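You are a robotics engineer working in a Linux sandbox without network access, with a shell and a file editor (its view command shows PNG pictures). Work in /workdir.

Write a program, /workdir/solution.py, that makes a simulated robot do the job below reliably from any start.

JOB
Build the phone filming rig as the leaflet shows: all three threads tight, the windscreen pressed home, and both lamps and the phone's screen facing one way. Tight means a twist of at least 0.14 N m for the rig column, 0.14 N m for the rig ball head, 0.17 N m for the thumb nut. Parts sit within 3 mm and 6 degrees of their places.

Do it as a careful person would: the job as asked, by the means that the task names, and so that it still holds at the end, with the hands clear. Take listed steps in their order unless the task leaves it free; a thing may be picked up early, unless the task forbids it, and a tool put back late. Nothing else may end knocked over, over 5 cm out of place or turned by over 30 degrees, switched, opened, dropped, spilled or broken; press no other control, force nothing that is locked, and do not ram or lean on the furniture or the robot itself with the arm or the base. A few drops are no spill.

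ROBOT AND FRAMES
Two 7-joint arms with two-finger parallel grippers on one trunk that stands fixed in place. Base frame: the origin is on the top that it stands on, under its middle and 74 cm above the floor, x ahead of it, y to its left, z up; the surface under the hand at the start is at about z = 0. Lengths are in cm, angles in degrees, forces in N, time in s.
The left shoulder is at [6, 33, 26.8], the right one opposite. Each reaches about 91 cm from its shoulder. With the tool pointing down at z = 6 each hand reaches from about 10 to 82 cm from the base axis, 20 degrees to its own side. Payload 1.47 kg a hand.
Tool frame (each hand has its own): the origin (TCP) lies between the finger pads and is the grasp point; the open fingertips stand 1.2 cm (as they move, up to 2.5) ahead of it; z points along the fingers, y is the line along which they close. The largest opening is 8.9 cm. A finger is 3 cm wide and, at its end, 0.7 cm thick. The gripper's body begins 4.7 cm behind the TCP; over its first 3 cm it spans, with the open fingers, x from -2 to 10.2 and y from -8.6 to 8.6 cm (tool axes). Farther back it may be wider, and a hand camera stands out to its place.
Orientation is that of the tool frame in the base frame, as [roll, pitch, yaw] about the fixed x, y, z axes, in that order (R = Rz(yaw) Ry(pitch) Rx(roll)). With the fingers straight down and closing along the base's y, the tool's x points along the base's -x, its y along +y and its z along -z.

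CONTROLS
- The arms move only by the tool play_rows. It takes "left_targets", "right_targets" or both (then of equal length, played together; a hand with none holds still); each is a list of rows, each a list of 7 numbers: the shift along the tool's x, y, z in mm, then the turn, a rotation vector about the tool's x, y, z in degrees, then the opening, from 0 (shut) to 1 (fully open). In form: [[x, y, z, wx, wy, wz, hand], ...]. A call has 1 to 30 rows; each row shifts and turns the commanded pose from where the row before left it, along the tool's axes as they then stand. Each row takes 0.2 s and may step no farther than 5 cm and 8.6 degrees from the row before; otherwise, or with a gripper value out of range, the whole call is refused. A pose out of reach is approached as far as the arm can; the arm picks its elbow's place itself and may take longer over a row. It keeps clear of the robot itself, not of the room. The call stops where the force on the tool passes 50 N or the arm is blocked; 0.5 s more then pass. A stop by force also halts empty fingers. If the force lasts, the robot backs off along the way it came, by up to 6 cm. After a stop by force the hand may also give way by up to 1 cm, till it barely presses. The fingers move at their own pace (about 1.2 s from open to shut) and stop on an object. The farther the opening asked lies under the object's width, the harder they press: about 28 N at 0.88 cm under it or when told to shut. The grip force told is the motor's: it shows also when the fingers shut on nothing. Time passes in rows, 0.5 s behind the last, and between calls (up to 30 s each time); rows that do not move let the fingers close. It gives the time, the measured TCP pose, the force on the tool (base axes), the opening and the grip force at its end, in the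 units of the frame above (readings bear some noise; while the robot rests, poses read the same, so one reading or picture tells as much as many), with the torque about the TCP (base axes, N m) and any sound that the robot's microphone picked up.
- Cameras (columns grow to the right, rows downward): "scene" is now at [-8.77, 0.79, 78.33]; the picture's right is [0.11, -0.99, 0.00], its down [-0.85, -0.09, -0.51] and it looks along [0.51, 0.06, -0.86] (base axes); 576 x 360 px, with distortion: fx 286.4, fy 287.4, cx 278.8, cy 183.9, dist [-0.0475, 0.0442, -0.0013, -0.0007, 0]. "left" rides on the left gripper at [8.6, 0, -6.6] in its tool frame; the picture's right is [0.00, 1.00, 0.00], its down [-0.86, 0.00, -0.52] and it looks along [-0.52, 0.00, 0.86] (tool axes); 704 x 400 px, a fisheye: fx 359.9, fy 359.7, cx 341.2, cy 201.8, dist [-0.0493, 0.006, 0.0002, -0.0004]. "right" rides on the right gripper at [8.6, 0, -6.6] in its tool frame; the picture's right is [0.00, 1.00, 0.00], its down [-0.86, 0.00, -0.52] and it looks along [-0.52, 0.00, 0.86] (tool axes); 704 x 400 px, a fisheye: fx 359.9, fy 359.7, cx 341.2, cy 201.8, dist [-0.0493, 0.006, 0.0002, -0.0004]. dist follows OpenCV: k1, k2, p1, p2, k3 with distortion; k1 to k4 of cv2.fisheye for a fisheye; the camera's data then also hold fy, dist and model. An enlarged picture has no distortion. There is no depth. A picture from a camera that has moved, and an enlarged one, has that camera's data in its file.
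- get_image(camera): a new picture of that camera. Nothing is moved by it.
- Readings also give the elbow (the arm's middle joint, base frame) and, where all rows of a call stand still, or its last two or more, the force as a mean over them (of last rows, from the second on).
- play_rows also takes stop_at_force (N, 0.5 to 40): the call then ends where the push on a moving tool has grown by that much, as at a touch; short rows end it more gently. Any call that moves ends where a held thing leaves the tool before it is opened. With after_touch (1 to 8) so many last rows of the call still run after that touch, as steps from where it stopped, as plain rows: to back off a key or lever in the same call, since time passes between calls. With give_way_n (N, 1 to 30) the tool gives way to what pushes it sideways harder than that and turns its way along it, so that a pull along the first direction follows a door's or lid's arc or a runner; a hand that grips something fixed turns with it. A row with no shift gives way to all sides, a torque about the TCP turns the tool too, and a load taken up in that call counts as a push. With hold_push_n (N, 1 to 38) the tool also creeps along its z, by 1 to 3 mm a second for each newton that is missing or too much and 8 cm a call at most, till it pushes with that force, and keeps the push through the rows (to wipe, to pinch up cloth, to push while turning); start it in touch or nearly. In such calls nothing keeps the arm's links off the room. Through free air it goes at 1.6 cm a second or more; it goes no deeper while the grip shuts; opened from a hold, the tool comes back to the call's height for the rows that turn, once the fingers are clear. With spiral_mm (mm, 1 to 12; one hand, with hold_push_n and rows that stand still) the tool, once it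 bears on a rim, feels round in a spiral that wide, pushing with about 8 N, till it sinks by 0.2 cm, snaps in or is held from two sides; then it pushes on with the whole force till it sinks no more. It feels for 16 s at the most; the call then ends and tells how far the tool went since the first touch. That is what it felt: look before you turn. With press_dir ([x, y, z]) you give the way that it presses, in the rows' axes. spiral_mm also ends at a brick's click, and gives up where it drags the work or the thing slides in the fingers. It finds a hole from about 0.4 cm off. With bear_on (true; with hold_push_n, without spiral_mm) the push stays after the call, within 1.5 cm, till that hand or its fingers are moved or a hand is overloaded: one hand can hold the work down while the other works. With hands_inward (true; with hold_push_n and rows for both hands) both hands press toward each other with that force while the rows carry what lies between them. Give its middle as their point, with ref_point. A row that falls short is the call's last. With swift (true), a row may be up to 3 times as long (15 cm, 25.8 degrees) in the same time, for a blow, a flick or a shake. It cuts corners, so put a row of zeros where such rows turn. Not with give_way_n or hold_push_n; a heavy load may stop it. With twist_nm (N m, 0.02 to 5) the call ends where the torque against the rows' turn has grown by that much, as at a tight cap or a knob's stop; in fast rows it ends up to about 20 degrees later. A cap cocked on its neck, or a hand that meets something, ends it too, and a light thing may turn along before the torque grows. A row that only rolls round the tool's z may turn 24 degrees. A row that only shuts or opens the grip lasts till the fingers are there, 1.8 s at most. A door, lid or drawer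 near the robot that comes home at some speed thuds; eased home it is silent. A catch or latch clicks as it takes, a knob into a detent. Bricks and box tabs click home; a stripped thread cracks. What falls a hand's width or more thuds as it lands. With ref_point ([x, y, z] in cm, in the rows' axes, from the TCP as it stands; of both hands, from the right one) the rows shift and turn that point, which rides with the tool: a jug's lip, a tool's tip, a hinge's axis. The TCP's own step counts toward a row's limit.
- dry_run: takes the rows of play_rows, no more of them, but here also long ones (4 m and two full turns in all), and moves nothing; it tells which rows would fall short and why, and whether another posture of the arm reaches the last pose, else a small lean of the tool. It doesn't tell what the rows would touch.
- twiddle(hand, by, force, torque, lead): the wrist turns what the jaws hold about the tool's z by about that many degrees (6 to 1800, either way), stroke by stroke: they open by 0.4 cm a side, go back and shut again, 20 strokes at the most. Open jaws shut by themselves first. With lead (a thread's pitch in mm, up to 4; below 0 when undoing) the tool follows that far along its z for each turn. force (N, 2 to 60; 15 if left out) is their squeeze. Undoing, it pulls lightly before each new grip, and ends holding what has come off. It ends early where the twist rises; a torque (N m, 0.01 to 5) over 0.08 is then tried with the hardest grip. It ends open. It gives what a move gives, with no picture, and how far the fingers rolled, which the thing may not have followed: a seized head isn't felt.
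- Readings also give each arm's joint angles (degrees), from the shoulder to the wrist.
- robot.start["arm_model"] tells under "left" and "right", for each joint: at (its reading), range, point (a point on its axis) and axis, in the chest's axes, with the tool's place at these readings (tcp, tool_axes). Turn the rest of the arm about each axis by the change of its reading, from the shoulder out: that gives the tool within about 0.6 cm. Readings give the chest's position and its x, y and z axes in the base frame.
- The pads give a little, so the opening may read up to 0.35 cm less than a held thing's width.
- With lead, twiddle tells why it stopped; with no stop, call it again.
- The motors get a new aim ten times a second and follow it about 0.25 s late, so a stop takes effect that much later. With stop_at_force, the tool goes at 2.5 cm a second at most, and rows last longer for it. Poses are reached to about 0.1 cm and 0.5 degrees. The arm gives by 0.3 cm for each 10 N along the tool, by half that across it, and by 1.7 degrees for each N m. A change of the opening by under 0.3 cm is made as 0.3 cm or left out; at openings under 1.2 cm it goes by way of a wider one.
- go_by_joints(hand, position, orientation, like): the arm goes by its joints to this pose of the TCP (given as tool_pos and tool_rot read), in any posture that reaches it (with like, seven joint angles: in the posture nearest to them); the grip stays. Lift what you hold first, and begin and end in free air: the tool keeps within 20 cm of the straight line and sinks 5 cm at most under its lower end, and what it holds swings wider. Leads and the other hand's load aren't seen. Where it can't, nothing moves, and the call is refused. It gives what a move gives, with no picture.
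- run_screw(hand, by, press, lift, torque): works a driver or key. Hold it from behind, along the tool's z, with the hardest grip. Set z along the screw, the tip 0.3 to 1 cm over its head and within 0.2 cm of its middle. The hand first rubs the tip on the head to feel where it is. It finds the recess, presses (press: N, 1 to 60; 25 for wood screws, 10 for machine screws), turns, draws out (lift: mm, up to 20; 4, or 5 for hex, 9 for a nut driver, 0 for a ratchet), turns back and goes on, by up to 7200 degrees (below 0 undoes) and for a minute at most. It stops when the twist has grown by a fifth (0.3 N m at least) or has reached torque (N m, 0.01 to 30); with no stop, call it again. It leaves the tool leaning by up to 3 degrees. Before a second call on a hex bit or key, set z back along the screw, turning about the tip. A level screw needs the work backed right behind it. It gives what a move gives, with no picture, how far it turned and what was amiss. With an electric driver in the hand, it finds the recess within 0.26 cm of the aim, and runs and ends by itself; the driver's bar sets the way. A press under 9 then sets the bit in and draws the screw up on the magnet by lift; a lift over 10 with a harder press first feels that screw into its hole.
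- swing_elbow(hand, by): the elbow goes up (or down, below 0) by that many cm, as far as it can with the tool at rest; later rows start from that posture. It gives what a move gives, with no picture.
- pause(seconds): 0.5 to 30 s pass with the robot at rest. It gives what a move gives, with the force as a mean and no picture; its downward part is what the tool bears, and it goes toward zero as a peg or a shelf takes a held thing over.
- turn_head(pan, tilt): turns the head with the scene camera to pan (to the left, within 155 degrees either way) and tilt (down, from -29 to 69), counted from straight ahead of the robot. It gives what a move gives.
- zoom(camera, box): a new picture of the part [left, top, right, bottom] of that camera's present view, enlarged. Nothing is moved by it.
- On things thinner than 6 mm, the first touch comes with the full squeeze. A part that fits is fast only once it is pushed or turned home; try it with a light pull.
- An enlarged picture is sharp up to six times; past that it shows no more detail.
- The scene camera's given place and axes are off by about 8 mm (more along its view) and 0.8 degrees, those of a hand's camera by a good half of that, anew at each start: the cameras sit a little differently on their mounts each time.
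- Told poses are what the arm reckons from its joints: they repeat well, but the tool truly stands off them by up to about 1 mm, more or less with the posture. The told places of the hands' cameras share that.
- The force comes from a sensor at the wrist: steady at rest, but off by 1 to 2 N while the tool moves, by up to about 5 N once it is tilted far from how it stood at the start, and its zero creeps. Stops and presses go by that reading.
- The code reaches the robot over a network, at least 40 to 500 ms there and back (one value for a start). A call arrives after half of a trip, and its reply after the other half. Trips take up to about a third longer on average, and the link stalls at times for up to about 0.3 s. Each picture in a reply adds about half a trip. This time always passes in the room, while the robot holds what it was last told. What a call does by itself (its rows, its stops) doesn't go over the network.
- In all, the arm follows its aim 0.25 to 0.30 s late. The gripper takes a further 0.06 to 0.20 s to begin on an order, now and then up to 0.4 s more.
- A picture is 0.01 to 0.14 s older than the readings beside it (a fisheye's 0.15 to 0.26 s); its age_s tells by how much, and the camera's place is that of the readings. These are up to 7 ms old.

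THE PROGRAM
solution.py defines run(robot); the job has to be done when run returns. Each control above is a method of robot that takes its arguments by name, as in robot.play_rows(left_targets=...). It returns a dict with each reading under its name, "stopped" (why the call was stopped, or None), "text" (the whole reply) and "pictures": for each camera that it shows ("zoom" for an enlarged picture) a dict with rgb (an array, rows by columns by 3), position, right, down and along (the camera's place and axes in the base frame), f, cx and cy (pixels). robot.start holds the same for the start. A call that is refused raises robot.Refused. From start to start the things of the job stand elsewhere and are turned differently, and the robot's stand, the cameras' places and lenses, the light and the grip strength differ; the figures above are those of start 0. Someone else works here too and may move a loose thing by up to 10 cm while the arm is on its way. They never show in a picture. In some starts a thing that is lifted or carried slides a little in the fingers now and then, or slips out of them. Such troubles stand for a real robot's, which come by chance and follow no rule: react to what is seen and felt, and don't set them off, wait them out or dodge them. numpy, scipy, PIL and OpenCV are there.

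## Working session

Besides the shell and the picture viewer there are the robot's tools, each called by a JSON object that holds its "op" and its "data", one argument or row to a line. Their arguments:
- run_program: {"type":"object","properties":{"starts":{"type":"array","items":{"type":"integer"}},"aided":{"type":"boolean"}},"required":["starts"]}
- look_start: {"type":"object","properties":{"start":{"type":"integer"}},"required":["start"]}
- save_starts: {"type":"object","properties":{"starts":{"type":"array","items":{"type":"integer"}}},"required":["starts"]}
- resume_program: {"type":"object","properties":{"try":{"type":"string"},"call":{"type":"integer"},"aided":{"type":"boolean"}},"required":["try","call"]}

Start 0 reads:
t: 0.0
left_tool_pos: [41.02, 32.43, 28.89]
left_tool_rot: [180.0, 0.0, 180.0]
left_ft_force: [0.0, 0.0, 0.0]
left_wrist_torque: [0.0, 0.0, 0.0]
left_width: 8.88
left_grip_force: 0.2
left_joint angles: [61.9, -40.1, -46.0, 129.4, -27.9, 82.0, -152.3]
left_elbow: [1.81, 49.01, 51.6]
right_tool_pos: [45.99, -5.3, 25.03]
right_tool_rot: [-179.9, 0.1, -179.9]
right_ft_force: [0.0, 0.0, 0.0]
right_wrist_torque: [0.0, 0.0, 0.0]
right_width: 8.88
right_grip_force: 0.1
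right_joint angles: [26.8, 2.4, 8.1, 110.5, -0.5, 67.1, -145.0]
right_elbow: [11.4, -29.51, 55.9]
chest position: [0.0, -0.01, 26.81]
chest axes: [[1.0, 0.0, 0.0], [0.0, 1.0, 0.0], [0.0, 0.0, 1.0]]
head pan, tilt: [6.3, 59.3]
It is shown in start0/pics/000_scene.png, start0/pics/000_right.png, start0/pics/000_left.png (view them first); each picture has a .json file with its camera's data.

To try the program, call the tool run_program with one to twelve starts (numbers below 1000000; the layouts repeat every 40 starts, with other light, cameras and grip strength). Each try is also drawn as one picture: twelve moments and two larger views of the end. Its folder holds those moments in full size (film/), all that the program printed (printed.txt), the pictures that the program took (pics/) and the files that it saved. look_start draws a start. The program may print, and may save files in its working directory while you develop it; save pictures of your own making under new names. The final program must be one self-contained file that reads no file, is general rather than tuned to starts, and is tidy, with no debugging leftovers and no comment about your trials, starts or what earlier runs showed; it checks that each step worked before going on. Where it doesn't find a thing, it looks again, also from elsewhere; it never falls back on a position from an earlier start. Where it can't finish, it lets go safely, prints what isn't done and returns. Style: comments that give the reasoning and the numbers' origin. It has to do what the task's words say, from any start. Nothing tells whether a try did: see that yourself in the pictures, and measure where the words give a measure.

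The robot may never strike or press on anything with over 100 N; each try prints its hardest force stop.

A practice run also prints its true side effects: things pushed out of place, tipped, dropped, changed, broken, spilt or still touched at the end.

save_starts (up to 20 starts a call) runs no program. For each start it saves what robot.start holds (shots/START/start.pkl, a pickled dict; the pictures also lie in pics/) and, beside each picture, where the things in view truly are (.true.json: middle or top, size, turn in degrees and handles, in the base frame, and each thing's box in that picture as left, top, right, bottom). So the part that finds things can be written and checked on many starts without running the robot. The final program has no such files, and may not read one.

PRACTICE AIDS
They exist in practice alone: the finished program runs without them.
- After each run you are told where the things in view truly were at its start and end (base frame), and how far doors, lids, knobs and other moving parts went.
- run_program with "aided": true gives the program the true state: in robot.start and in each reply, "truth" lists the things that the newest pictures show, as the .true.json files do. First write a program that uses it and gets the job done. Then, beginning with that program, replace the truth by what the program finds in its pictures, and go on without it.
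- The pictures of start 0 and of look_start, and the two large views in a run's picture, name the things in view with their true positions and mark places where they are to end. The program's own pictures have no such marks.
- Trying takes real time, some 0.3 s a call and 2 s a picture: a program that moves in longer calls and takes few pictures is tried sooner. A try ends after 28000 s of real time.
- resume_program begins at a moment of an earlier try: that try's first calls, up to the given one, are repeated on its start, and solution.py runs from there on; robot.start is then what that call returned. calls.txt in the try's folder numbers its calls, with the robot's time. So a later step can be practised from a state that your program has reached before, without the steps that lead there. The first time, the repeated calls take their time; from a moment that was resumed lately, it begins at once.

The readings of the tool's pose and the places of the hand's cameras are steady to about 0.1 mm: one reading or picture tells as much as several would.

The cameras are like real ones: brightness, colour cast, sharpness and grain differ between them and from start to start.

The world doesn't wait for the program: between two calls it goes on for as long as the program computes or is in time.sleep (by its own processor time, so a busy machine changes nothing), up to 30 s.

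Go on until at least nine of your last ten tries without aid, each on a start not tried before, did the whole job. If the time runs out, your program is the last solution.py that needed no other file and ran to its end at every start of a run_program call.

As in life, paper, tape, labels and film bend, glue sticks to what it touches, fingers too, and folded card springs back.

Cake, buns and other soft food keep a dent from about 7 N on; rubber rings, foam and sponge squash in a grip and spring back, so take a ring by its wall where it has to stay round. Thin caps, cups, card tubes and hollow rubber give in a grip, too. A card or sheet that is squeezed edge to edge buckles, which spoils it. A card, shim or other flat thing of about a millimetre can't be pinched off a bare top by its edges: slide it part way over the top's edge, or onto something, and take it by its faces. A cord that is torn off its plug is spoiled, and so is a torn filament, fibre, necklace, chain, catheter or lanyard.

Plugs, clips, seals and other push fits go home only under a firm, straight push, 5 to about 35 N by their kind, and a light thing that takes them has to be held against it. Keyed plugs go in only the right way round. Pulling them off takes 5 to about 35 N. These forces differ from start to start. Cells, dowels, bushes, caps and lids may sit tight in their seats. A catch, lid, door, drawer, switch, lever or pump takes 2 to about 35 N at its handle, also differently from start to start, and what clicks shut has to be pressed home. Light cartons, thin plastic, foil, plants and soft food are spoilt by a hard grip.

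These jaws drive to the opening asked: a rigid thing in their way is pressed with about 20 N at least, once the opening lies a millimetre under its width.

```bash
cd /workdir; ls -laR . | head -50; cat start0/pics/*.json; nproc; free -g; python3 -c "import cv2, numpy, scipy, sys; print(cv2.__version__, numpy.__version__, scipy.__version__, sys.version)"
```

```text
.:
total 16
drwxr-xr-x  4 agent agent 4096 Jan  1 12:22 .
drwxr-xr-x 22 root  root  4096 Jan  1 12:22 ..
drwxr-xr-x  2 agent agent 4096 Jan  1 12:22 pics
drwxr-xr-x  3 agent agent 4096 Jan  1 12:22 start0

./pics:
total 8
drwxr-xr-x 2 agent agent 4096 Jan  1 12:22 .
drwxr-xr-x 4 agent agent 4096 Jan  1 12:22 ..

./start0:
total 12
drwxr-xr-x 3 agent agent 4096 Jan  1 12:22 .
drwxr-xr-x 4 agent agent 4096 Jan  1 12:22 ..
drwxr-xr-x 2 agent agent 4096 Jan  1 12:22 pics

./start0/pics:
total 1056
drwxr-xr-x 2 agent agent   4096 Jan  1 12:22 .
drwxr-xr-x 3 agent agent   4096 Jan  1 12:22 ..
-rw-r--r-- 1 agent agent    268 Jan  1  1970 000_left.json
-rw-r--r-- 1 agent agent 366968 Jan  1  1970 000_left.png
-rw-r--r-- 1 agent agent    268 Jan  1  1970 000_right.json
-rw-r--r-- 1 agent agent 414126 Jan  1  1970 000_right.png
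-rw-r--r-- 1 agent agent    273 Jan  1  1970 000_scene.json
-rw-r--r-- 1 agent agent 270866 Jan  1  1970 000_scene.png
{"position": [32.35, 32.49, 35.44], "right": [-0.0002, 1.0, -0.0016], "down": [0.8557, 0.001, 0.5176], "along": [0.5176, -0.0013, -0.8557], "f": 359.9, "cx": 341.2, "cy": 201.8, "fy": 359.7, "dist": [-0.0493, 0.006, 0.0002, -0.0004], "model": "fisheye", "age_s": 0.19}{"position": [37.37, -5.22, 31.71], "right": [-0.0007, 1.0, -0.0024], "down": [0.8548, 0.0018, 0.519], "along": [0.519, -0.0017, -0.8548], "f": 359.9, "cx": 341.2, "cy": 201.8, "fy": 359.7, "dist": [-0.0493, 0.006, 0.0002, -0.0004], "model": "fisheye", "age_s": 0.216}{"position": [-8.77, 0.79, 78.33], "right": [0.1094, -0.994, 0.0], "down": [-0.8549, -0.0941, -0.5102], "along": [0.5071, 0.0558, -0.8601], "f": 286.4, "cx": 278.8, "cy": 183.9, "fy": 287.4, "dist": [-0.0475, 0.0442, -0.0013, -0.0007, 0], "model": "radial", "age_s": 0.051}2
               total        used        free      shared  buff/cache   available
Mem:               3           0           3           0           0           3
Swap:              0           0           0
4.12.0 2.3.5 1.16.1 3.13.15 (main, Aug  5 2026, 12:25:43) [GCC 15.3.0]
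```

View /workdir/start0/pics/000_scene.png

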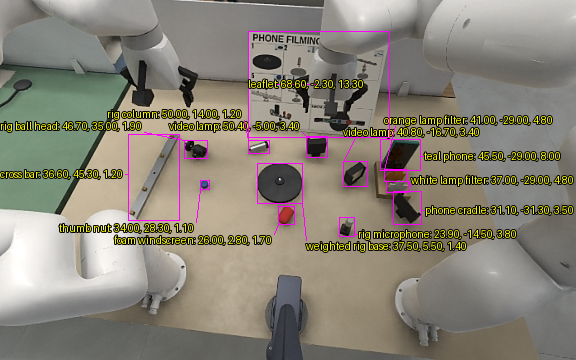

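View /workdir/start0/pics/000_right.png

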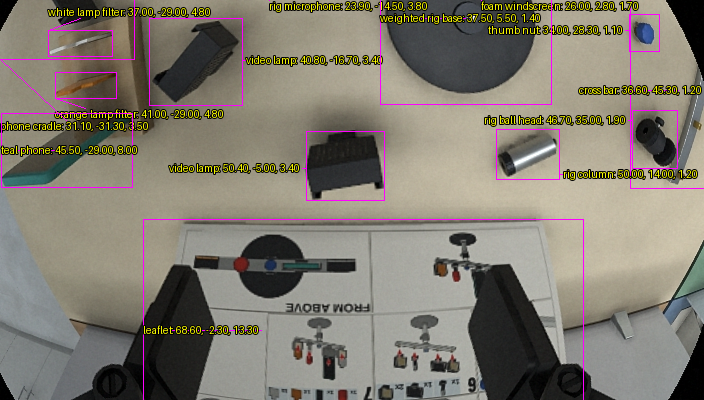

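View /workdir/start0/pics/000_left.png

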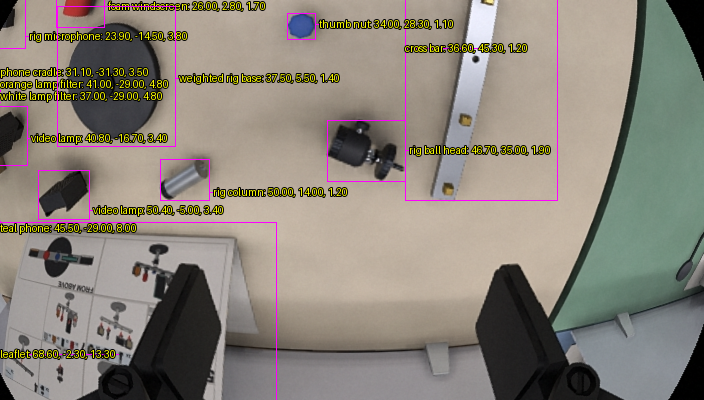

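{"op": "save_starts", "data": {
  "starts": [0,1,2,3,4,5,6,7,8,9,10,11,12,13,14,15,16,17,18,19]
}}

```text
shots/0: start.pkl, pics/000_scene.true.json, pics/000_right.true.json, pics/000_left.true.json
shots/1: start.pkl, pics/000_scene.true.json, pics/000_right.true.json, pics/000_left.true.json
shots/2: start.pkl, pics/000_scene.true.json, pics/000_right.true.json, pics/000_left.true.json
shots/3: start.pkl, pics/000_scene.true.json, pics/000_right.true.json, pics/000_left.true.json
shots/4: start.pkl, pics/000_scene.true.json, pics/000_right.true.json, pics/000_left.true.json
shots/5: start.pkl, pics/000_scene.true.json, pics/000_right.true.json, pics/000_left.true.json
shots/6: start.pkl, pics/000_scene.true.json, pics/000_right.true.json, pics/000_left.true.json
shots/7: start.pkl, pics/000_scene.true.json, pics/000_right.true.json, pics/000_left.true.json
shots/8: start.pkl, pics/000_scene.true.json, pics/000_right.true.json, pics/000_left.true.json
shots/9: start.pkl, pics/000_scene.true.json, pics/000_right.true.json, pics/000_left.true.json
shots/10: start.pkl, pics/000_scene.true.json, pics/000_right.true.json, pics/000_left.true.json
shots/11: start.pkl, pics/000_scene.true.json, pics/000_right.true.json, pics/000_left.true.json
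shots/12: start.pkl, pics/000_scene.true.json, pics/000_right.true.json, pics/000_left.true.json
shots/13: start.pkl, pics/000_scene.true.json, pics/000_right.true.json, pics/000_left.true.json
shots/14: start.pkl, pics/000_scene.true.json, pics/000_right.true.json, pics/000_left.true.json
shots/15: start.pkl, pics/000_scene.true.json, pics/000_right.true.json, pics/000_left.true.json
shots/16: start.pkl, pics/000_scene.true.json, pics/000_right.true.json, pics/000_left.true.json
shots/17: start.pkl, pics/000_scene.true.json, pics/000_right.true.json, pics/000_left.true.json
shots/18: start.pkl, pics/000_scene.true.json, pics/000_right.true.json, pics/000_left.true.json
shots/19: start.pkl, pics/000_scene.true.json, pics/000_right.true.json, pics/000_left.true.json
```

{"op": "look_start", "data": {
  "start": 1
}}

```text
t: 0.0
left_tool_pos: [46.12, -3.9, 24.79]
left_tool_rot: [180.0, -0.1, -179.9]
left_ft_force: [0.0, 0.0, 0.0]
left_wrist_torque: [0.0, 0.0, 0.0]
left_width: 8.88
left_grip_force: 0.1
left_joint angles: [36.4, 13.9, 7.0, 96.3, -1.8, 70.0, -136.1]
left_elbow: [15.39, 25.3, 54.0]
right_tool_pos: [34.85, -40.91, 33.11]
right_tool_rot: [179.9, 0.0, 180.0]
right_ft_force: [0.0, 0.0, 0.0]
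right_wrist_torque: [0.0, 0.0, 0.0]
right_width: 8.88
right_grip_force: 0.1
right_joint angles: [-53.3, -40.6, 25.9, 130.7, 16.6, 87.1, 146.0]
right_elbow: [-1.4, -19.19, 52.1]
chest position: [-0.0, 0.0, 26.8]
chest axes: [[1.0, 0.0, 0.0], [0.0, 1.0, 0.0], [0.0, 0.0, 1.0]]
head pan, tilt: [-19.2, 64.1]
pictures: runs/002_start1/pics/000_scene.png, runs/002_start1/pics/000_right.png, runs/002_start1/pics/000_left.png
```

{"op": "save_starts", "data": {
  "starts": [20,21,22,23,24,25,26,27,28,29,30,31,32,33,34,35,36,37,38,39]
}}

```text
shots/20: start.pkl, pics/000_scene.true.json, pics/000_right.true.json, pics/000_left.true.json
shots/21: start.pkl, pics/000_scene.true.json, pics/000_right.true.json, pics/000_left.true.json
shots/22: start.pkl, pics/000_scene.true.json, pics/000_right.true.json, pics/000_left.true.json
shots/23: start.pkl, pics/000_scene.true.json, pics/000_right.true.json, pics/000_left.true.json
shots/24: start.pkl, pics/000_scene.true.json, pics/000_right.true.json, pics/000_left.true.json
shots/25: start.pkl, pics/000_scene.true.json, pics/000_right.true.json, pics/000_left.true.json
shots/26: start.pkl, pics/000_scene.true.json, pics/000_right.true.json, pics/000_left.true.json
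shots/27: start.pkl, pics/000_scene.true.json, pics/000_right.true.json, pics/000_left.true.json
shots/28: start.pkl, pics/000_scene.true.json, pics/000_right.true.json, pics/000_left.true.json
shots/29: start.pkl, pics/000_scene.true.json, pics/000_right.true.json, pics/000_left.true.json
shots/30: start.pkl, pics/000_scene.true.json, pics/000_right.true.json, pics/000_left.true.json
shots/31: start.pkl, pics/000_scene.true.json, pics/000_right.true.json, pics/000_left.true.json
shots/32: start.pkl, pics/000_scene.true.json, pics/000_right.true.json, pics/000_left.true.json
shots/33: start.pkl, pics/000_scene.true.json, pics/000_right.true.json, pics/000_left.true.json
shots/34: start.pkl, pics/000_scene.true.json, pics/000_right.true.json, pics/000_left.true.json
shots/35: start.pkl, pics/000_scene.true.json, pics/000_right.true.json, pics/000_left.true.json
shots/36: start.pkl, pics/000_scene.true.json, pics/000_right.true.json, pics/000_left.true.json
shots/37: start.pkl, pics/000_scene.true.json, pics/000_right.true.json, pics/000_left.true.json
shots/38: start.pkl, pics/000_scene.true.json, pics/000_right.true.json, pics/000_left.true.json
shots/39: start.pkl, pics/000_scene.true.json, pics/000_right.true.json, pics/000_left.true.json
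```

```bash
cd /workdir; ls -R shots/0; python3 -c "
import json,pickle
for t in json.load(open('shots/0/pics/000_scene.true.json')): print(t)
print(open('shots/0/pics/000_scene.true.json').read()[:3000])
s=pickle.load(open('shots/0/start.pkl','rb'))
for k,v in s.items():
    if k=='pictures':
        for c,p in v.items(): print(c,{a:(b if a!='rgb' else b.shape) for a,b in p.items()})
    else: print(k,v)
"
```

```text
shots/0:
pics
start.pkl

shots/0/pics:
000_left.json
000_left.png
000_left.true.json
000_right.json
000_right.png
000_right.true.json
000_scene.json
000_scene.png
000_scene.true.json
time_s
things
{"time_s": 0.0, "things": [{"name": "cross bar", "centre": [36.6, 45.3, 1.2], "size": [32.4, 2.8, 2.4], "yaw": 174.0, "tilt": 0, "foot_top_z": [0.0, 2.4], "box": [128, 134, 179, 220]}, {"name": "video lamp", "centre": [40.8, -16.7, 3.4], "size": [5.8, 2.9, 6.7], "yaw": -48.0, "tilt": 0, "foot_top_z": [0.0, 6.7], "box": [343, 161, 367, 186]}, {"name": "white lamp filter", "centre": [37.0, -29.0, 4.8], "size": [5.1, 0.3, 6.4], "yaw": -90.0, "tilt": 0, "foot_top_z": [1.6, 8.0], "box": [386, 181, 408, 192]}, {"name": "video lamp", "centre": [50.4, -5.0, 3.4], "size": [5.8, 2.9, 6.7], "yaw": 101.0, "tilt": 0, "foot_top_z": [0.0, 6.7], "box": [306, 136, 327, 157]}, {"name": "orange lamp filter", "centre": [41.0, -29.0, 4.8], "size": [5.1, 0.3, 6.4], "yaw": -90.0, "tilt": 0, "foot_top_z": [1.6, 8.0], "box": [384, 169, 406, 181]}, {"name": "phone cradle", "centre": [31.1, -31.3, 3.5], "size": [8.1, 2.6, 7.0], "yaw": 33.0, "tilt": 0, "foot_top_z": [0.0, 7.0], "box": [393, 191, 421, 224]}, {"name": "teal phone", "centre": [45.5, -29.0, 8.0], "size": [7.2, 0.9, 14.8], "yaw": -90.0, "tilt": 0, "foot_top_z": [0.6, 15.4], "box": [380, 139, 420, 170]}, {"name": "rig microphone",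 "centre": [23.9, -14.5, 3.8], "size": [2.6, 2.6, 7.6], "yaw": 164.0, "tilt": 0, "foot_top_z": [0.0, 7.6], "box": [339, 217, 354, 236]}, {"name": "rig column", "centre": [50.0, 14.0, 1.2], "size": [2.5, 2.4, 6.7], "yaw": -153.0, "tilt": 90, "foot_top_z": [0.0, 2.4], "box": [248, 140, 269, 153]}, {"name": "rig ball head", "centre": [46.7, 35.0, 1.9], "size": [4.9, 4.0, 7.9], "yaw": 157.0, "tilt": 87, "foot_top_z": [-0.5, 4.3], "box": [184, 140, 207, 158]}, {"name": "thumb nut", "centre": [34.0, 28.3, 1.1], "size": [2.4, 2.4, 2.1], "yaw": -29.0, "tilt": 0, "foot_top_z": [0.0, 2.1], "box": [200, 180, 209, 189]}, {"name": "foam windscreen", "centre": [26.0, 2.8, 1.7], "size": [3.4, 3.4, 4.7], "yaw": 155.0, "tilt": 90, "foot_top_z": [0.0, 3.4], "box": [278, 206, 294, 224]}, {"name": "leaflet", "centre": [68.6, -2.3, 13.3], "size": [42.0, 19.3, 26.5], "yaw": -90.0, "tilt": 0, "foot_top_z": [0.0, 26.5], "box": [248, 31, 389, 137]}, {"name": "weighted rig base", "centre": [37.5, 5.5, 1.4], "size": [14.0, 14.0, 2.7], "yaw": -90.0, "tilt": 0, "foot_top_z": [0.0, 2.7], "box": [257, 163, 302, 203]}]}
stopped None
text t: 0.0
left_tool_pos: [41.02, 32.43, 28.89]
left_tool_rot: [180.0, 0.0, 180.0]
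left_ft_force: [0.0, 0.0, 0.0]
left_wrist_torque: [0.0, 0.0, 0.0]
left_width: 8.88
left_grip_force: 0.2
left_joint angles: [61.9, -40.1, -46.0, 129.4, -27.9, 82.0, -152.3]
left_elbow: [1.81, 49.01, 51.6]
right_tool_pos: [45.99, -5.3, 25.03]
right_tool_rot: [-179.9, 0.1, -179.9]
right_ft_force: [0.0, 0.0, 0.0]
right_wrist_torque: [0.0, 0.0, 0.0]
right_width: 8.88
right_grip_force: 0.1
right_joint angles: [26.8, 2.4, 8.1, 110.5, -0.5, 67.1, -145.0]
right_elbow: [11.4, -29.51, 55.9]
chest position: [0.0, -0.01, 26.81]
chest axes: [[1.0, 0.0, 0.0], [0.0, 1.0, 0.0], [0.0, 0.0, 1.0]]
head pan, tilt: [6.3, 59.3]
t 0.0
left_tool_pos [41.02, 32.43, 28.89]
left_tool_rot [180.0, 0.0, 180.0]
left_ft_force [0.0, 0.0, 0.0]
left_wrist_torque [0.0, 0.0, 0.0]
left_width 8.88
left_grip_force 0.2
left_joint angles [61.9, -40.1, -46.0, 129.4, -27.9, 82.0, -152.3]
left_elbow [1.81, 49.01, 51.6]
right_tool_pos [45.99, -5.3, 25.03]
right_tool_rot [-179.9, 0.1, -179.9]
right_ft_force [0.0, 0.0, 0.0]
right_wrist_torque [0.0, 0.0, 0.0]
right_width 8.88
right_grip_force 0.1
right_joint angles [26.8, 2.4, 8.1, 110.5, -0.5, 67.1, -145.0]
right_elbow [11.4, -29.51, 55.9]
chest position [0.0, -0.01, 26.81]
chest axes [[1.0, 0.0, 0.0], [0.0, 1.0, 0.0], [0.0, 0.0, 1.0]]
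head pan, tilt [6.3, 59.3]
scene {'position': array([-8.77,  0.79, 78.33]), 'right': array([ 0.1094, -0.994 ,  0.    ]), 'down': array([-0.8549, -0.0941, -0.5102]), 'along': array([ 0.5071,  0.0558, -0.8601]), 'f': 286.4, 'cx': 278.8, 'cy': 183.9, 'fy': 287.4, 'dist': array([-0.0475,  0.0442, -0.0013, -0.0007,  0.    ]), 'model': 'radial', 'age_s': 0.051, 'rgb': (360, 576, 3)}
right {'position': array([37.37, -5.22, 31.71]), 'right': array([-7.0e-04,  1.0e+00, -2.4e-03]), 'down': array([0.8548, 0.0018, 0.519 ]), 'along': array([ 0.519 , -0.0017, -0.8548]), 'f': 359.9, 'cx': 341.2, 'cy': 201.8, 'fy': 359.7, 'dist': array([-0.0493,  0.006 ,  0.0002, -0.0004]), 'model': 'fisheye', 'age_s': 0.216, 'rgb': (400, 704, 3)}
left {'position': array([32.35, 32.49, 35.44]), 'right': array([-2.0e-04,  1.0e+00, -1.6e-03]), 'down': array([0.8557, 0.001 , 0.5176]), 'along': array([ 0.5176, -0.0013, -0.8557]), 'f': 359.9, 'cx': 341.2, 'cy': 201.8, 'fy': 359.7, 'dist': array([-0.0493,  0.006 ,  0.0002, -0.0004]), 'model': 'fisheye', 'age_s': 0.19, 'rgb': (400, 704, 3)}
arm_model {'left': {'at': [61.91, -40.12, -46.0, 129.36, -27.89, 82.02, -152.25], 'range': [[-175.0, 175.0], [-116.0, 118.0], [-175.0, 175.0], [-3.0, 181.0], [-175.0, 175.0], [-95.0, 178.0], [-175.0, 175.0]], 'point': [[6.0, 33.0, 0.0], [6.0, 33.0, 0.0], [-2.89, 49.66, 22.41], [1.75, 48.97, 24.76], [34.3, 35.95, 26.78], [34.3, 35.95, 26.78], [41.03, 32.41, 17.08]], 'axis': [[0.0, 0.0, -1.0], [0.8822, 0.4709, 0.0], [0.3034, -0.5685, -0.7647], [0.3539, 0.8124, -0.4635], [-0.8764, 0.461, 0.1389], [0.4655, 0.8851, -0.0003], [0.0003, 0.0003, 1.0]], 'slides': [False, False, False, False, False, False, False], 'tcp': [41.02, 32.41, 2.1], 'tool_axes': [[-1.0, -0.0001, 0.0003], [-0.0001, 1.0, -0.0003], [-0.0003, -0.0003, -1.0]]}, 'right':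 {'at': [26.78, 2.37, 8.11, 110.51, -0.47, 67.1, -144.99], 'range': [[-175.0, 175.0], [-116.0, 118.0], [-175.0, 175.0], [-3.0, 181.0], [-175.0, 175.0], [-95.0, 178.0], [-175.0, 175.0]], 'point': [[6.0, -33.0, 0.0], [6.0, -33.0, 0.0], [7.08, -32.46, 29.28], [11.38, -29.45, 29.06], [39.72, -9.65, 22.9], [39.72, -9.65, 22.9], [45.96, -5.3, 13.21]], 'axis': [[0.0, 0.0, 1.0], [-0.4506, 0.8927, 0.0], [0.0369, 0.0186, 0.9991], [-0.5719, 0.8203, 0.0058], [0.7546, 0.5289, -0.3884], [-0.5745, 0.8185, -0.0017], [0.0017, -0.0009, -1.0]], 'slides': [False, False, False, False, False, False, False], 'tcp': [45.98, -5.31, -1.77], 'tool_axes': [[-1.0, -0.001, -0.0017], [-0.001, 1.0, -0.0009], [0.0017, -0.0009, -1.0]]}}
```

View /workdir/runs/002_start1/pics/000_scene.png

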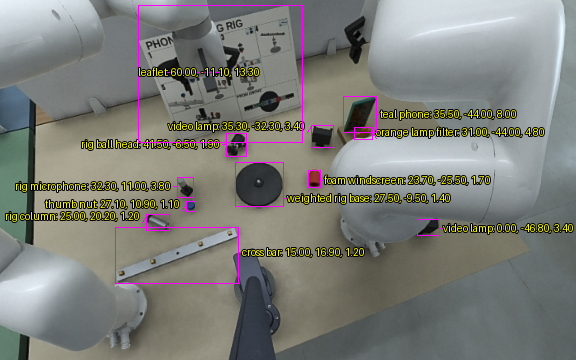

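```bash
cd /workdir; mkdir -p dev; cat > dev/layouts.py <<'E'
import json,pickle,numpy as np,cv2
allT={}
for s in range(40):
    T=[]
    for c in ['scene','left','right']:
        for t in json.load(open(f'shots/{s}/pics/000_{c}.true.json'))['things']:
            if not any(u['name']==t['name'] and u['centre']==t['centre'] for u in T): T.append(t)
    allT[s]=T
    st=pickle.load(open(f'shots/{s}/start.pkl','rb'))
    print(s,'L',st['left_tool_pos'],'R',st['right_tool_pos'],'head',st['head pan, tilt'],st['chest position'], len(T))
pickle.dump(allT,open('dev/allT.pkl','wb'))
names=sorted({t['name'] for T in allT.values() for t in T})
for n in names:
    print(n)
    print('  ',' | '.join(f"{s}:{t['centre'][0]:.0f},{t['centre'][1]:.0f},y{t['yaw']:.0f},t{t['tilt']}" for s,T in allT.items() for t in T if t['name']==n))
    print('  ',{tuple(t['size']) for s,T in allT.items() for t in T if t['name']==n})
for k in range(4):
    ims=[cv2.imread(f'shots/{s}/pics/000_scene.png') for s in range(k*12,min(40,k*12+12))]
    while len(ims)%3: ims.append(ims[0]*0)
    cv2.imwrite(f'dev/m{k}.png',np.vstack([np.hstack(ims[i:i+3]) for i in range(0,len(ims),3)]))
E
python3 dev/layouts.py
```

```text
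0 L [41.02, 32.43, 28.89] R [45.99, -5.3, 25.03] head [6.3, 59.3] [0.0, -0.01, 26.81] 14
1 L [46.12, -3.9, 24.79] R [34.85, -40.91, 33.11] head [-19.2, 64.1] [-0.0, 0.0, 26.8] 14
2 L [44.48, 12.67, 29.1] R [41.94, -19.5, 29.82] head [-6.6, 66.4] [0.0, -0.01, 26.8] 14
3 L [45.26, 9.68, 26.9] R [55.34, -29.5, 24.82] head [-5.5, 59.6] [0.0, -0.02, 26.79] 14
4 L [43.31, 16.28, 27.09] R [46.96, -13.84, 28.03] head [3.6, 62.7] [-0.01, 0.01, 26.8] 14
5 L [45.27, 20.81, 30.07] R [36.76, -13.49, 34.87] head [12.7, 60.7] [0.01, 0.01, 26.79] 14
6 L [36.84, 13.3, 33.2] R [35.76, -15.89, 31.95] head [6.2, 62.2] [-0.01, 0.0, 26.8] 14
7 L [39.53, 50.26, 33.01] R [46.26, -2.45, 28.34] head [21.9, 59.2] [0.01, 0.02, 26.8] 14
8 L [39.0, 3.21, 28.25] R [37.99, -26.57, 30.7] head [-6.2, 62.6] [-0.0, 0.01, 26.81] 14
9 L [39.11, 3.09, 28.44] R [44.76, -45.85, 25.55] head [-2.9, 62.7] [0.01, -0.01, 26.8] 14
10 L [44.55, 12.5, 27.58] R [40.31, -22.77, 31.69] head [-4.4, 69.5] [0.01, -0.0, 26.82] 14
11 L [43.03, 43.48, 26.3] R [46.25, -1.56, 24.64] head [17.8, 63.7] [0.01, 0.0, 26.79] 14
12 L [44.64, 46.23, 24.1] R [53.13, -2.38, 31.6] head [8.7, 61.1] [-0.01, 0.02, 26.79] 14
13 L [44.31, 13.31, 25.36] R [35.52, -16.4, 32.31] head [-4.1, 60.5] [-0.0, 0.01, 26.8] 14
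14 L [39.49, 24.06, 31.57] R [38.57, -6.67, 30.36] head [6.7, 61.8] [0.01, 0.01, 26.8] 14
15 L [46.0, -5.08, 21.99] R [18.61, -70.98, 26.63] head [-32.8, 59.7] [0.01, 0.0, 26.8] 14
16 L [34.3, 31.07, 33.36] R [45.67, -7.72, 26.64] head [15.5, 60.4] [0.01, 0.01, 26.78] 14
17 L [46.12, -3.9, 25.51] R [37.22, -52.83, 35.03] head [-18.0, 63.0] [0.0, -0.0, 26.82] 14
18 L [36.39, 14.46, 31.18] R [36.3, -14.65, 34.18] head [0.8, 62.3] [0.02, -0.01, 26.81] 14
19 L [42.54, 18.13, 24.83] R [44.41, -12.97, 28.87] head [3.3, 59.0] [0.01, -0.02, 26.79] 14
20 L [44.39, 13.2, 25.69] R [49.25, -29.95, 24.67] head [-18.2, 64.5] [0.01, 0.01, 26.78] 14
21 L [47.3, 41.07, 32.17] R [46.32, -0.34, 34.47] head [22.0, 63.2] [0.01, 0.0, 26.82] 14
22 L [40.22, 22.93, 30.96] R [38.79, -5.25, 33.95] head [0.4, 61.5] [0.02, -0.0, 26.8] 14
23 L [45.98, 5.42, 27.26] R [25.44, -68.04, 28.02] head [-19.4, 62.7] [-0.01, -0.0, 26.8] 14
24 L [46.26, 1.76, 26.24] R [35.41, -43.03, 32.93] head [-14.5, 60.3] [-0.0, 0.01, 26.82] 14
25 L [46.25, -1.78, 33.82] R [43.39, -42.75, 25.46] head [2.7, 59.5] [-0.02, 0.0, 26.78] 14
26 L [38.29, 7.94, 30.7] R [41.68, -32.47, 30.64] head [-4.6, 63.2] [-0.0, 0.01, 26.8] 14
27 L [41.55, 20.39, 31.97] R [42.94, -17.19, 26.31] head [7.1, 60.0] [-0.01, 0.01, 26.79] 14
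28 L [37.53, 11.07, 30.92] R [37.68, -26.82, 34.63] head [-9.4, 62.6] [0.0, -0.0, 26.79] 14
29 L [44.46, 12.84, 25.11] R [42.27, -18.83, 28.09] head [0.7, 60.0] [0.01, 0.01, 26.79] 14
30 L [38.66, 25.4, 29.88] R [38.56, -6.93, 34.3] head [9.8, 60.2] [0.01, 0.0, 26.8] 14
31 L [42.94, 33.57, 24.96] R [45.03, -10.56, 28.19] head [4.8, 62.6] [0.0, -0.0, 26.8] 14
32 L [46.15, -3.21, 33.36] R [37.0, -54.44, 34.99] head [-23.7, 62.4] [-0.01, 0.0, 26.82] 14
33 L [50.35, -1.08, 26.81] R [42.01, -48.39, 31.05] head [-9.1, 59.6] [0.0, -0.0, 26.8] 14
34 L [37.93, 9.88, 34.97] R [41.82, -26.4, 26.79] head [5.0, 62.2] [0.01, 0.0, 26.81] 14
35 L [37.84, 10.22, 29.72] R [38.66, -25.52, 28.43] head [-5.1, 56.5] [-0.01, -0.0, 26.8] 14
36 L [38.83, 4.94, 31.37] R [36.88, -27.97, 30.66] head [-3.9, 62.4] [0.0, 0.0, 26.82] 14
37 L [45.26, 9.72, 25.42] R [37.75, -26.7, 31.18] head [-4.8, 64.8] [0.01, 0.0, 26.8] 14
38 L [46.66, 26.03, 25.72] R [37.59, -11.0, 29.74] head [5.0, 61.6] [-0.01, 0.0, 26.78] 14
39 L [37.68, 42.4, 31.14] R [38.99, 3.8, 30.66] head [20.4, 64.4] [-0.01, -0.01, 26.81] 14
cross bar
   0:37,45,y174,t0 | 1:15,17,y-88,t0 | 2:46,33,y-20,t0 | 3:16,15,y96,t0 | 4:36,38,y-76,t0 | 5:21,32,y69,t0 | 6:22,9,y-90,t0 | 7:20,57,y-137,t0 | 8:17,10,y68,t0 | 9:20,29,y-108,t0 | 10:8,20,y166,t0 | 11:17,49,y-5,t0 | 12:29,41,y-92,t0 | 13:22,17,y-96,t0 | 14:27,42,y-8,t0 | 15:41,-8,y170,t0 | 16:24,42,y-121,t0 | 17:20,11,y134,t0 | 18:28,45,y0,t0 | 19:38,41,y171,t0 | 20:18,19,y161,t0 | 21:40,48,y-52,t0 | 22:43,40,y177,t0 | 23:19,11,y-60,t0 | 24:17,20,y90,t0 | 25:18,28,y83,t0 | 26:13,6,y-96,t0 | 27:19,27,y-84,t0 | 28:21,2,y-82,t0 | 29:47,38,y87,t0 | 30:22,34,y126,t0 | 31:26,42,y-6,t0 | 32:14,9,y82,t0 | 33:32,27,y170,t0 | 34:29,25,y179,t0 | 35:47,24,y85,t0 | 36:28,25,y-165,t0 | 37:32,33,y15,t0 | 38:25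,30,y92,t0 | 39:25,52,y-38,t0
   {(32.4, 2.8, 2.4)}
foam windscreen
   0:26,3,y155,t90 | 1:24,-26,y-25,t90 | 2:49,-28,y-67,t90 | 3:37,-29,y64,t90 | 4:50,1,y89,t90 | 5:44,-19,y-79,t90 | 6:52,-20,y43,t90 | 7:33,9,y101,t90 | 8:24,-20,y12,t90 | 9:48,8,y-126,t90 | 10:41,-11,y-43,t90 | 11:16,-3,y162,t90 | 12:26,-18,y-167,t90 | 13:50,-13,y85,t90 | 14:16,5,y-123,t90 | 15:25,-19,y-14,t90 | 16:27,-8,y172,t90 | 17:15,-40,y45,t90 | 18:31,-14,y-60,t90 | 19:32,-10,y-68,t90 | 20:55,-39,y85,t90 | 21:27,-8,y2,t90 | 22:47,24,y149,t90 | 23:53,-61,y-66,t90 | 24:44,-26,y144,t90 | 25:64,-25,y-3,t90 | 26:49,-6,y-132,t90 | 27:53,-13,y-116,t90 | 28:52,-10,y-144,t90 | 29:38,-6,y113,t90 | 30:40,-11,y88,t90 | 31:28,-22,y154,t90 | 32:50,-12,y-84,t90 | 33:35,-24,y-176,t90 | 34:31,-7,y5,t90 | 35:37,-22,y170,t90 | 36:55,-47,y79,t90 | 37:10,-15,y-7,t90 | 38:57,-32,y101,t90 | 39:23,3,y-167,t90
   {(3.4, 3.4, 4.7)}
leaflet
   0:69,-2,y-90,t0 | 1:60,-11,y-88,t0 | 2:64,1,y-91,t0 | 3:64,-4,y-90,t0 | 4:69,-0,y-92,t0 | 5:68,-2,y-86,t0 | 6:68,-1,y-90,t0 | 7:68,30,y-93,t0 | 8:70,-8,y-88,t0 | 9:68,-11,y-92,t0 | 10:64,-2,y-96,t0 | 11:62,6,y-86,t0 | 12:64,22,y-80,t0 | 13:68,2,y-83,t0 | 14:65,11,y-102,t0 | 15:70,-23,y-92,t0 | 16:69,6,y-90,t0 | 17:66,-20,y-92,t0 | 18:64,16,y-98,t0 | 19:66,8,y-89,t0 | 20:67,6,y-86,t0 | 21:60,-8,y-134,t0 | 22:68,-4,y-87,t0 | 23:63,-10,y-98,t0 | 24:60,-14,y-91,t0 | 25:68,5,y-85,t0 | 26:66,0,y-88,t0 | 27:69,-1,y-92,t0 | 28:68,4,y-87,t0 | 29:68,-7,y-92,t0 | 30:69,6,y-91,t0 | 31:68,8,y-91,t0 | 32:67,-10,y-97,t0 | 33:69,-3,y-92,t0 | 34:70,-2,y-92,t0 | 35:69,4,y-90,t0 | 36:68,-8,y-84,t0 | 37:60,-11,y-83,t0 | 38:65,8,y-96,t0 | 39:70,23,y-93,t0
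   {(42.0, 19.3, 26.5)}
orange lamp filter
   0:41,-29,y-90,t0 | 1:31,-44,y-90,t0 | 2:36,-39,y-90,t0 | 3:41,-39,y-90,t0 | 4:41,-29,y-90,t0 | 5:41,-29,y-90,t0 | 6:41,-29,y-90,t0 | 7:41,-9,y-90,t0 | 8:41,-39,y-90,t0 | 9:41,-39,y-90,t0 | 10:36,-34,y-90,t0 | 11:36,-24,y-90,t0 | 12:41,-19,y-90,t0 | 13:41,-39,y-90,t0 | 14:41,-29,y-90,t0 | 15:41,-59,y-90,t0 | 16:41,-29,y-90,t0 | 17:41,-49,y-90,t0 | 18:41,-29,y-90,t0 | 19:41,-29,y-90,t0 | 20:41,-39,y-90,t0 | 21:16,-14,y-135,t0 | 22:41,-29,y-90,t0 | 23:41,-49,y-90,t0 | 24:41,-49,y-90,t0 | 25:41,-39,y-90,t0 | 26:41,-39,y-90,t0 | 27:41,-29,y-90,t0 | 28:41,-39,y-90,t0 | 29:41,-29,y-90,t0 | 30:41,-29,y-90,t0 | 31:41,-29,y-90,t0 | 32:41,-49,y-90,t0 | 33:41,-44,y-90,t0 | 34:41,-29,y-90,t0 | 35:41,-39,y-90,t0 | 36:41,-44,y-90,t0 | 37:36,-44,y-90,t0 | 38:41,-34,y-90,t0 | 39:41,-19,y-90,t0
   {(5.1, 0.3, 6.4)}
phone cradle
   0:31,-31,y33,t0 | 1:21,-47,y171,t0 | 2:16,-5,y-162,t0 | 3:45,-23,y58,t0 | 4:53,-11,y6,t0 | 5:34,-13,y82,t0 | 6:19,-22,y-132,t0 | 7:28,-13,y-16,t0 | 8:42,-48,y105,t0 | 9:42,-51,y123,t0 | 10:44,-21,y-144,t0 | 11:34,-2,y92,t0 | 12:36,-0,y-139,t0 | 13:39,-47,y-24,t0 | 14:29,-17,y-132,t0 | 15:46,-47,y-98,t0 | 16:51,-17,y-155,t0 | 17:27,-28,y177,t0 | 18:16,-9,y-33,t0 | 19:18,1,y-121,t0 | 20:23,-29,y-89,t0 | 21:13,12,y8,t0 | 22:35,-17,y108,t0 | 23:39,-63,y-83,t0 | 24:19,-50,y-146,t0 | 25:50,-16,y-56,t0 | 26:49,-40,y81,t0 | 27:25,-11,y142,t0 | 28:18,-37,y96,t0 | 29:52,-7,y108,t0 | 30:33,-11,y-120,t0 | 31:50,-13,y6,t0 | 32:28,-41,y-39,t0 | 33:60,-35,y-176,t0 | 34:13,-6,y-1,t0 | 35:51,-33,y102,t0 | 36:52,-26,y-79,t0 | 37:27,-48,y62,t0 | 38:18,-13,y176,t0 | 39:18,-5,y-92,t0
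   {(8.1, 2.6, 7.0)}
rig ball head
   0:47,35,y157,t87 | 1:42,-6,y-132,t87 | 2:41,12,y-120,t87 | 3:47,15,y-34,t87 | 4:21,19,y-103,t87 | 5:46,25,y-179,t87 | 6:46,33,y178,t87 | 7:25,30,y-82,t87 | 8:34,12,y-150,t87 | 9:22,-7,y160,t87 | 10:35,35,y-113,t87 | 11:35,29,y-154,t87 | 12:15,44,y-102,t87 | 13:55,35,y5,t87 | 14:31,18,y58,t87 | 15:12,-4,y-24,t87 | 16:17,22,y-54,t87 | 17:48,1,y5,t87 | 18:24,6,y135,t87 | 19:39,28,y-171,t87 | 20:50,14,y-146,t87 | 21:33,33,y83,t87 | 22:15,26,y-160,t87 | 23:55,23,y9,t87 | 24:21,-4,y-19,t87 | 25:24,-14,y-25,t87 | 26:39,13,y31,t87 | 27:34,32,y99,t87 | 28:46,26,y-10,t87 | 29:20,8,y-87,t87 | 30:51,22,y-79,t87 | 31:28,22,y147,t87 | 32:45,2,y153,t87 | 33:30,5,y165,t87 | 34:14,5,y81,t87 | 35:37,16,y128,t87 | 36:14,4,y-33,t87 | 37:20,4,y15,t87 | 38:37,30,y-110,t87 | 39:39,29,y48,t87
   {(4.9, 4.0, 7.9)}
rig column
   0:50,14,y-153,t90 | 1:25,20,y-43,t90 | 2:33,-24,y-84,t90 | 3:32,26,y56,t90 | 4:8,19,y-60,t90 | 5:32,25,y-174,t90 | 6:25,30,y41,t90 | 7:44,13,y-41,t90 | 8:48,14,y123,t90 | 9:35,24,y-53,t90 | 10:47,-2,y-121,t90 | 11:18,8,y118,t90 | 12:47,40,y151,t90 | 13:46,28,y93,t90 | 14:17,-3,y151,t90 | 15:54,-23,y-37,t90 | 16:39,25,y131,t90 | 17:50,-17,y46,t90 | 18:35,36,y139,t90 | 19:50,-1,y52,t90 | 20:19,-16,y-40,t90 | 21:49,4,y150,t90 | 22:21,14,y-147,t90 | 23:26,-26,y109,t90 | 24:28,28,y145,t90 | 25:21,-1,y-167,t90 | 26:34,27,y104,t90 | 27:53,15,y127,t90 | 28:32,-18,y35,t90 | 29:17,20,y112,t90 | 30:21,5,y-147,t90 | 31:22,2,y-74,t90 | 32:23,-29,y-90,t90 | 33:22,-14,y-55,t90 | 34:48,19,y0,t90 | 35:28,-16,y-92,t90 | 36:31,5,y156,t90 | 37:29,14,y180,t90 | 38:37,43,y-180,t90 | 39:50,7,y-57,t90
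   {(2.5, 2.4, 6.7)}
rig microphone
   0:24,-14,y164,t0 | 1:32,11,y129,t0 | 2:34,-15,y104,t0 | 3:22,-47,y-31,t0 | 4:43,-12,y-158,t0 | 5:49,8,y174,t0 | 6:34,-12,y-54,t0 | 7:25,-5,y-156,t0 | 8:53,-40,y-9,t0 | 9:26,-29,y151,t0 | 10:37,17,y-30,t0 | 11:45,2,y9,t0 | 12:12,-16,y-35,t0 | 13:49,-22,y127,t0 | 14:22,-19,y-169,t0 | 15:36,-49,y61,t0 | 16:26,5,y117,t0 | 17:50,-26,y30,t0 | 18:17,-39,y69,t0 | 19:37,-16,y-8,t0 | 20:24,-9,y103,t0 | 21:12,-0,y-82,t0 | 22:51,-37,y-93,t0 | 23:40,-42,y162,t0 | 24:28,-48,y-67,t0 | 25:35,9,y118,t0 | 26:46,-20,y87,t0 | 27:49,9,y22,t0 | 28:41,-25,y179,t0 | 29:23,-17,y-11,t0 | 30:46,-10,y-137,t0 | 31:44,21,y156,t0 | 32:38,-30,y179,t0 | 33:50,-6,y65,t0 | 34:23,1,y125,t0 | 35:53,-16,y175,t0 | 36:34,-26,y71,t0 | 37:31,3,y135,t0 | 38:32,-17,y-104,t0 | 39:27,17,y-10,t0
   {(2.6, 2.6, 7.6)}
teal phone
   0:46,-29,y-90,t0 | 1:36,-44,y-90,t0 | 2:40,-39,y-90,t0 | 3:46,-39,y-90,t0 | 4:46,-29,y-90,t0 | 5:46,-29,y-90,t0 | 6:46,-29,y-90,t0 | 7:46,-9,y-90,t0 | 8:46,-39,y-90,t0 | 9:46,-39,y-90,t0 | 10:40,-34,y-90,t0 | 11:40,-24,y-90,t0 | 12:46,-19,y-90,t0 | 13:46,-39,y-90,t0 | 14:46,-29,y-90,t0 | 15:46,-59,y-90,t0 | 16:46,-29,y-90,t0 | 17:46,-49,y-90,t0 | 18:46,-29,y-90,t0 | 19:46,-29,y-90,t0 | 20:46,-39,y-90,t0 | 21:19,-17,y-135,t0 | 22:46,-29,y-90,t0 | 23:46,-49,y-90,t0 | 24:46,-49,y-90,t0 | 25:46,-39,y-90,t0 | 26:46,-39,y-90,t0 | 27:46,-29,y-90,t0 | 28:46,-39,y-90,t0 | 29:46,-29,y-90,t0 | 30:46,-29,y-90,t0 | 31:46,-29,y-90,t0 | 32:46,-49,y-90,t0 | 33:46,-44,y-90,t0 | 34:46,-29,y-90,t0 | 35:46,-39,y-90,t0 | 36:46,-44,y-90,t0 | 37:40,-44,y-90,t0 | 38:46,-34,y-90,t0 | 39:46,-19,y-90,t0
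   {(7.2, 0.9, 14.8)}
thumb nut
   0:34,28,y-29,t0 | 1:27,11,y125,t0 | 2:-0,12,y-54,t0 | 3:38,9,y-7,t0 | 4:31,16,y116,t0 | 5:32,18,y88,t0 | 6:29,18,y51,t0 | 7:35,40,y169,t0 | 8:32,33,y-138,t0 | 9:44,16,y-22,t0 | 10:27,21,y-76,t0 | 11:23,23,y147,t0 | 12:36,37,y-165,t0 | 13:36,12,y-146,t0 | 14:42,24,y157,t0 | 15:48,8,y84,t0 | 16:20,9,y171,t0 | 17:49,15,y143,t0 | 18:47,6,y2,t0 | 19:48,32,y145,t0 | 20:52,29,y58,t0 | 21:47,20,y124,t0 | 22:22,42,y174,t0 | 23:37,13,y-89,t0 | 24:33,14,y76,t0 | 25:35,20,y-108,t0 | 26:49,12,y-154,t0 | 27:45,50,y13,t0 | 28:10,18,y27,t0 | 29:32,38,y152,t0 | 30:52,15,y-91,t0 | 31:10,22,y-118,t0 | 32:32,19,y-59,t0 | 33:45,8,y112,t0 | 34:34,44,y-86,t0 | 35:32,30,y-103,t0 | 36:25,12,y-42,t0 | 37:13,11,y50,t0 | 38:30,13,y-69,t0 | 39:16,11,y-171,t0
   {(2.4, 2.4, 2.1)}
video lamp
   0:41,-17,y-48,t0 | 0:50,-5,y101,t0 | 1:0,-47,y61,t0 | 1:35,-32,y59,t0 | 2:26,-16,y140,t0 | 2:46,-9,y-90,t0 | 3:30,-22,y175,t0 | 3:24,-6,y-62,t0 | 4:24,-1,y-126,t0 | 4:60,-30,y62,t0 | 5:53,-15,y58,t0 | 5:42,-9,y-19,t0 | 6:52,8,y52,t0 | 6:46,-14,y-5,t0 | 7:25,20,y-107,t0 | 7:60,-17,y-152,t0 | 8:26,-12,y171,t0 | 8:40,-16,y-10,t0 | 9:12,-6,y-17,t0 | 9:15,-23,y-44,t0 | 10:19,1,y106,t0 | 10:29,-47,y-63,t0 | 11:46,-24,y129,t0 | 11:24,-5,y58,t0 | 12:17,11,y102,t0 | 12:58,-16,y153,t0 | 13:21,-12,y65,t0 | 13:37,-27,y-36,t0 | 14:42,-12,y-151,t0 | 14:26,-6,y25,t0 | 15:55,-53,y-179,t0 | 15:10,-57,y5,t0 | 16:56,-32,y-106,t0 | 16:52,5,y151,t0 | 17:43,-31,y-97,t0 | 17:26,-63,y18,t0 | 18:46,-19,y5,t0 | 18:35,-35,y4,t0 | 19:63,-20,y149,t0 | 19:28,-33,y-152,t0 | 20:29,-54,y-153,t0 | 20:43,-24,y180,t0 | 21:34,-21,y-1,t0 | 21:42,-3,y153,t0 | 22:53,-19,y-107,t0 | 22:52,-7,y-37,t0 | 23:37,-28,y97,t0 | 23:45,-37,y-97,t0 | 24:45,-2,y-92,t0 | 24:22,-16,y124,t0 | 25:29,-48,y-123,t0 | 25:51,-41,y-157,t0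 | 26:33,-30,y30,t0 | 26:33,-20,y-5,t0 | 27:53,-24,y84,t0 | 27:37,-20,y23,t0 | 28:46,-17,y168,t0 | 28:48,-23,y3,t0 | 29:23,-29,y-164,t0 | 29:60,-35,y-125,t0 | 30:24,14,y-110,t0 | 30:50,-1,y-148,t0 | 31:41,-8,y143,t0 | 31:49,-4,y-90,t0 | 32:26,-21,y107,t0 | 32:18,-60,y9,t0 | 33:41,-35,y43,t0 | 33:24,-42,y20,t0 | 34:48,-6,y79,t0 | 34:61,-33,y113,t0 | 35:51,-1,y-129,t0 | 35:46,-21,y-5,t0 | 36:28,-44,y-161,t0 | 36:23,-11,y76,t0 | 37:33,-22,y-42,t0 | 37:42,-25,y-93,t0 | 38:18,-3,y177,t0 | 38:50,-19,y-7,t0 | 39:54,-6,y83,t0 | 39:12,-3,y-173,t0
   {(5.8, 2.9, 6.7)}
weighted rig base
   0:38,6,y-90,t0 | 1:28,-10,y-90,t0 | 2:32,-4,y-90,t0 | 3:38,-4,y-90,t0 | 4:38,6,y-90,t0 | 5:38,6,y-90,t0 | 6:38,6,y-90,t0 | 7:38,26,y-90,t0 | 8:38,-4,y-90,t0 | 9:38,-4,y-90,t0 | 10:32,0,y-90,t0 | 11:32,10,y-90,t0 | 12:38,16,y-90,t0 | 13:38,-4,y-90,t0 | 14:38,6,y-90,t0 | 15:38,-24,y-90,t0 | 16:38,6,y-90,t0 | 17:38,-14,y-90,t0 | 18:38,6,y-90,t0 | 19:38,6,y-90,t0 | 20:38,-4,y-90,t0 | 21:38,13,y-135,t0 | 22:38,6,y-90,t0 | 23:38,-14,y-90,t0 | 24:38,-14,y-90,t0 | 25:38,-4,y-90,t0 | 26:38,-4,y-90,t0 | 27:38,6,y-90,t0 | 28:38,-4,y-90,t0 | 29:38,6,y-90,t0 | 30:38,6,y-90,t0 | 31:38,6,y-90,t0 | 32:38,-14,y-90,t0 | 33:38,-10,y-90,t0 | 34:38,6,y-90,t0 | 35:38,-4,y-90,t0 | 36:38,-10,y-90,t0 | 37:32,-10,y-90,t0 | 38:38,0,y-90,t0 | 39:38,16,y-90,t0
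   {(14.0, 14.0, 2.7)}
white lamp filter
   0:37,-29,y-90,t0 | 1:27,-44,y-90,t0 | 2:32,-39,y-90,t0 | 3:37,-39,y-90,t0 | 4:37,-29,y-90,t0 | 5:37,-29,y-90,t0 | 6:37,-29,y-90,t0 | 7:37,-9,y-90,t0 | 8:37,-39,y-90,t0 | 9:37,-39,y-90,t0 | 10:32,-34,y-90,t0 | 11:32,-24,y-90,t0 | 12:37,-19,y-90,t0 | 13:37,-39,y-90,t0 | 14:37,-29,y-90,t0 | 15:37,-59,y-90,t0 | 16:37,-29,y-90,t0 | 17:37,-49,y-90,t0 | 18:37,-29,y-90,t0 | 19:37,-29,y-90,t0 | 20:37,-39,y-90,t0 | 21:13,-11,y-135,t0 | 22:37,-29,y-90,t0 | 23:37,-49,y-90,t0 | 24:37,-49,y-90,t0 | 25:37,-39,y-90,t0 | 26:37,-39,y-90,t0 | 27:37,-29,y-90,t0 | 28:37,-39,y-90,t0 | 29:37,-29,y-90,t0 | 30:37,-29,y-90,t0 | 31:37,-29,y-90,t0 | 32:37,-49,y-90,t0 | 33:37,-44,y-90,t0 | 34:37,-29,y-90,t0 | 35:37,-39,y-90,t0 | 36:37,-44,y-90,t0 | 37:32,-44,y-90,t0 | 38:37,-34,y-90,t0 | 39:37,-19,y-90,t0
   {(5.1, 0.3, 6.4)}
```

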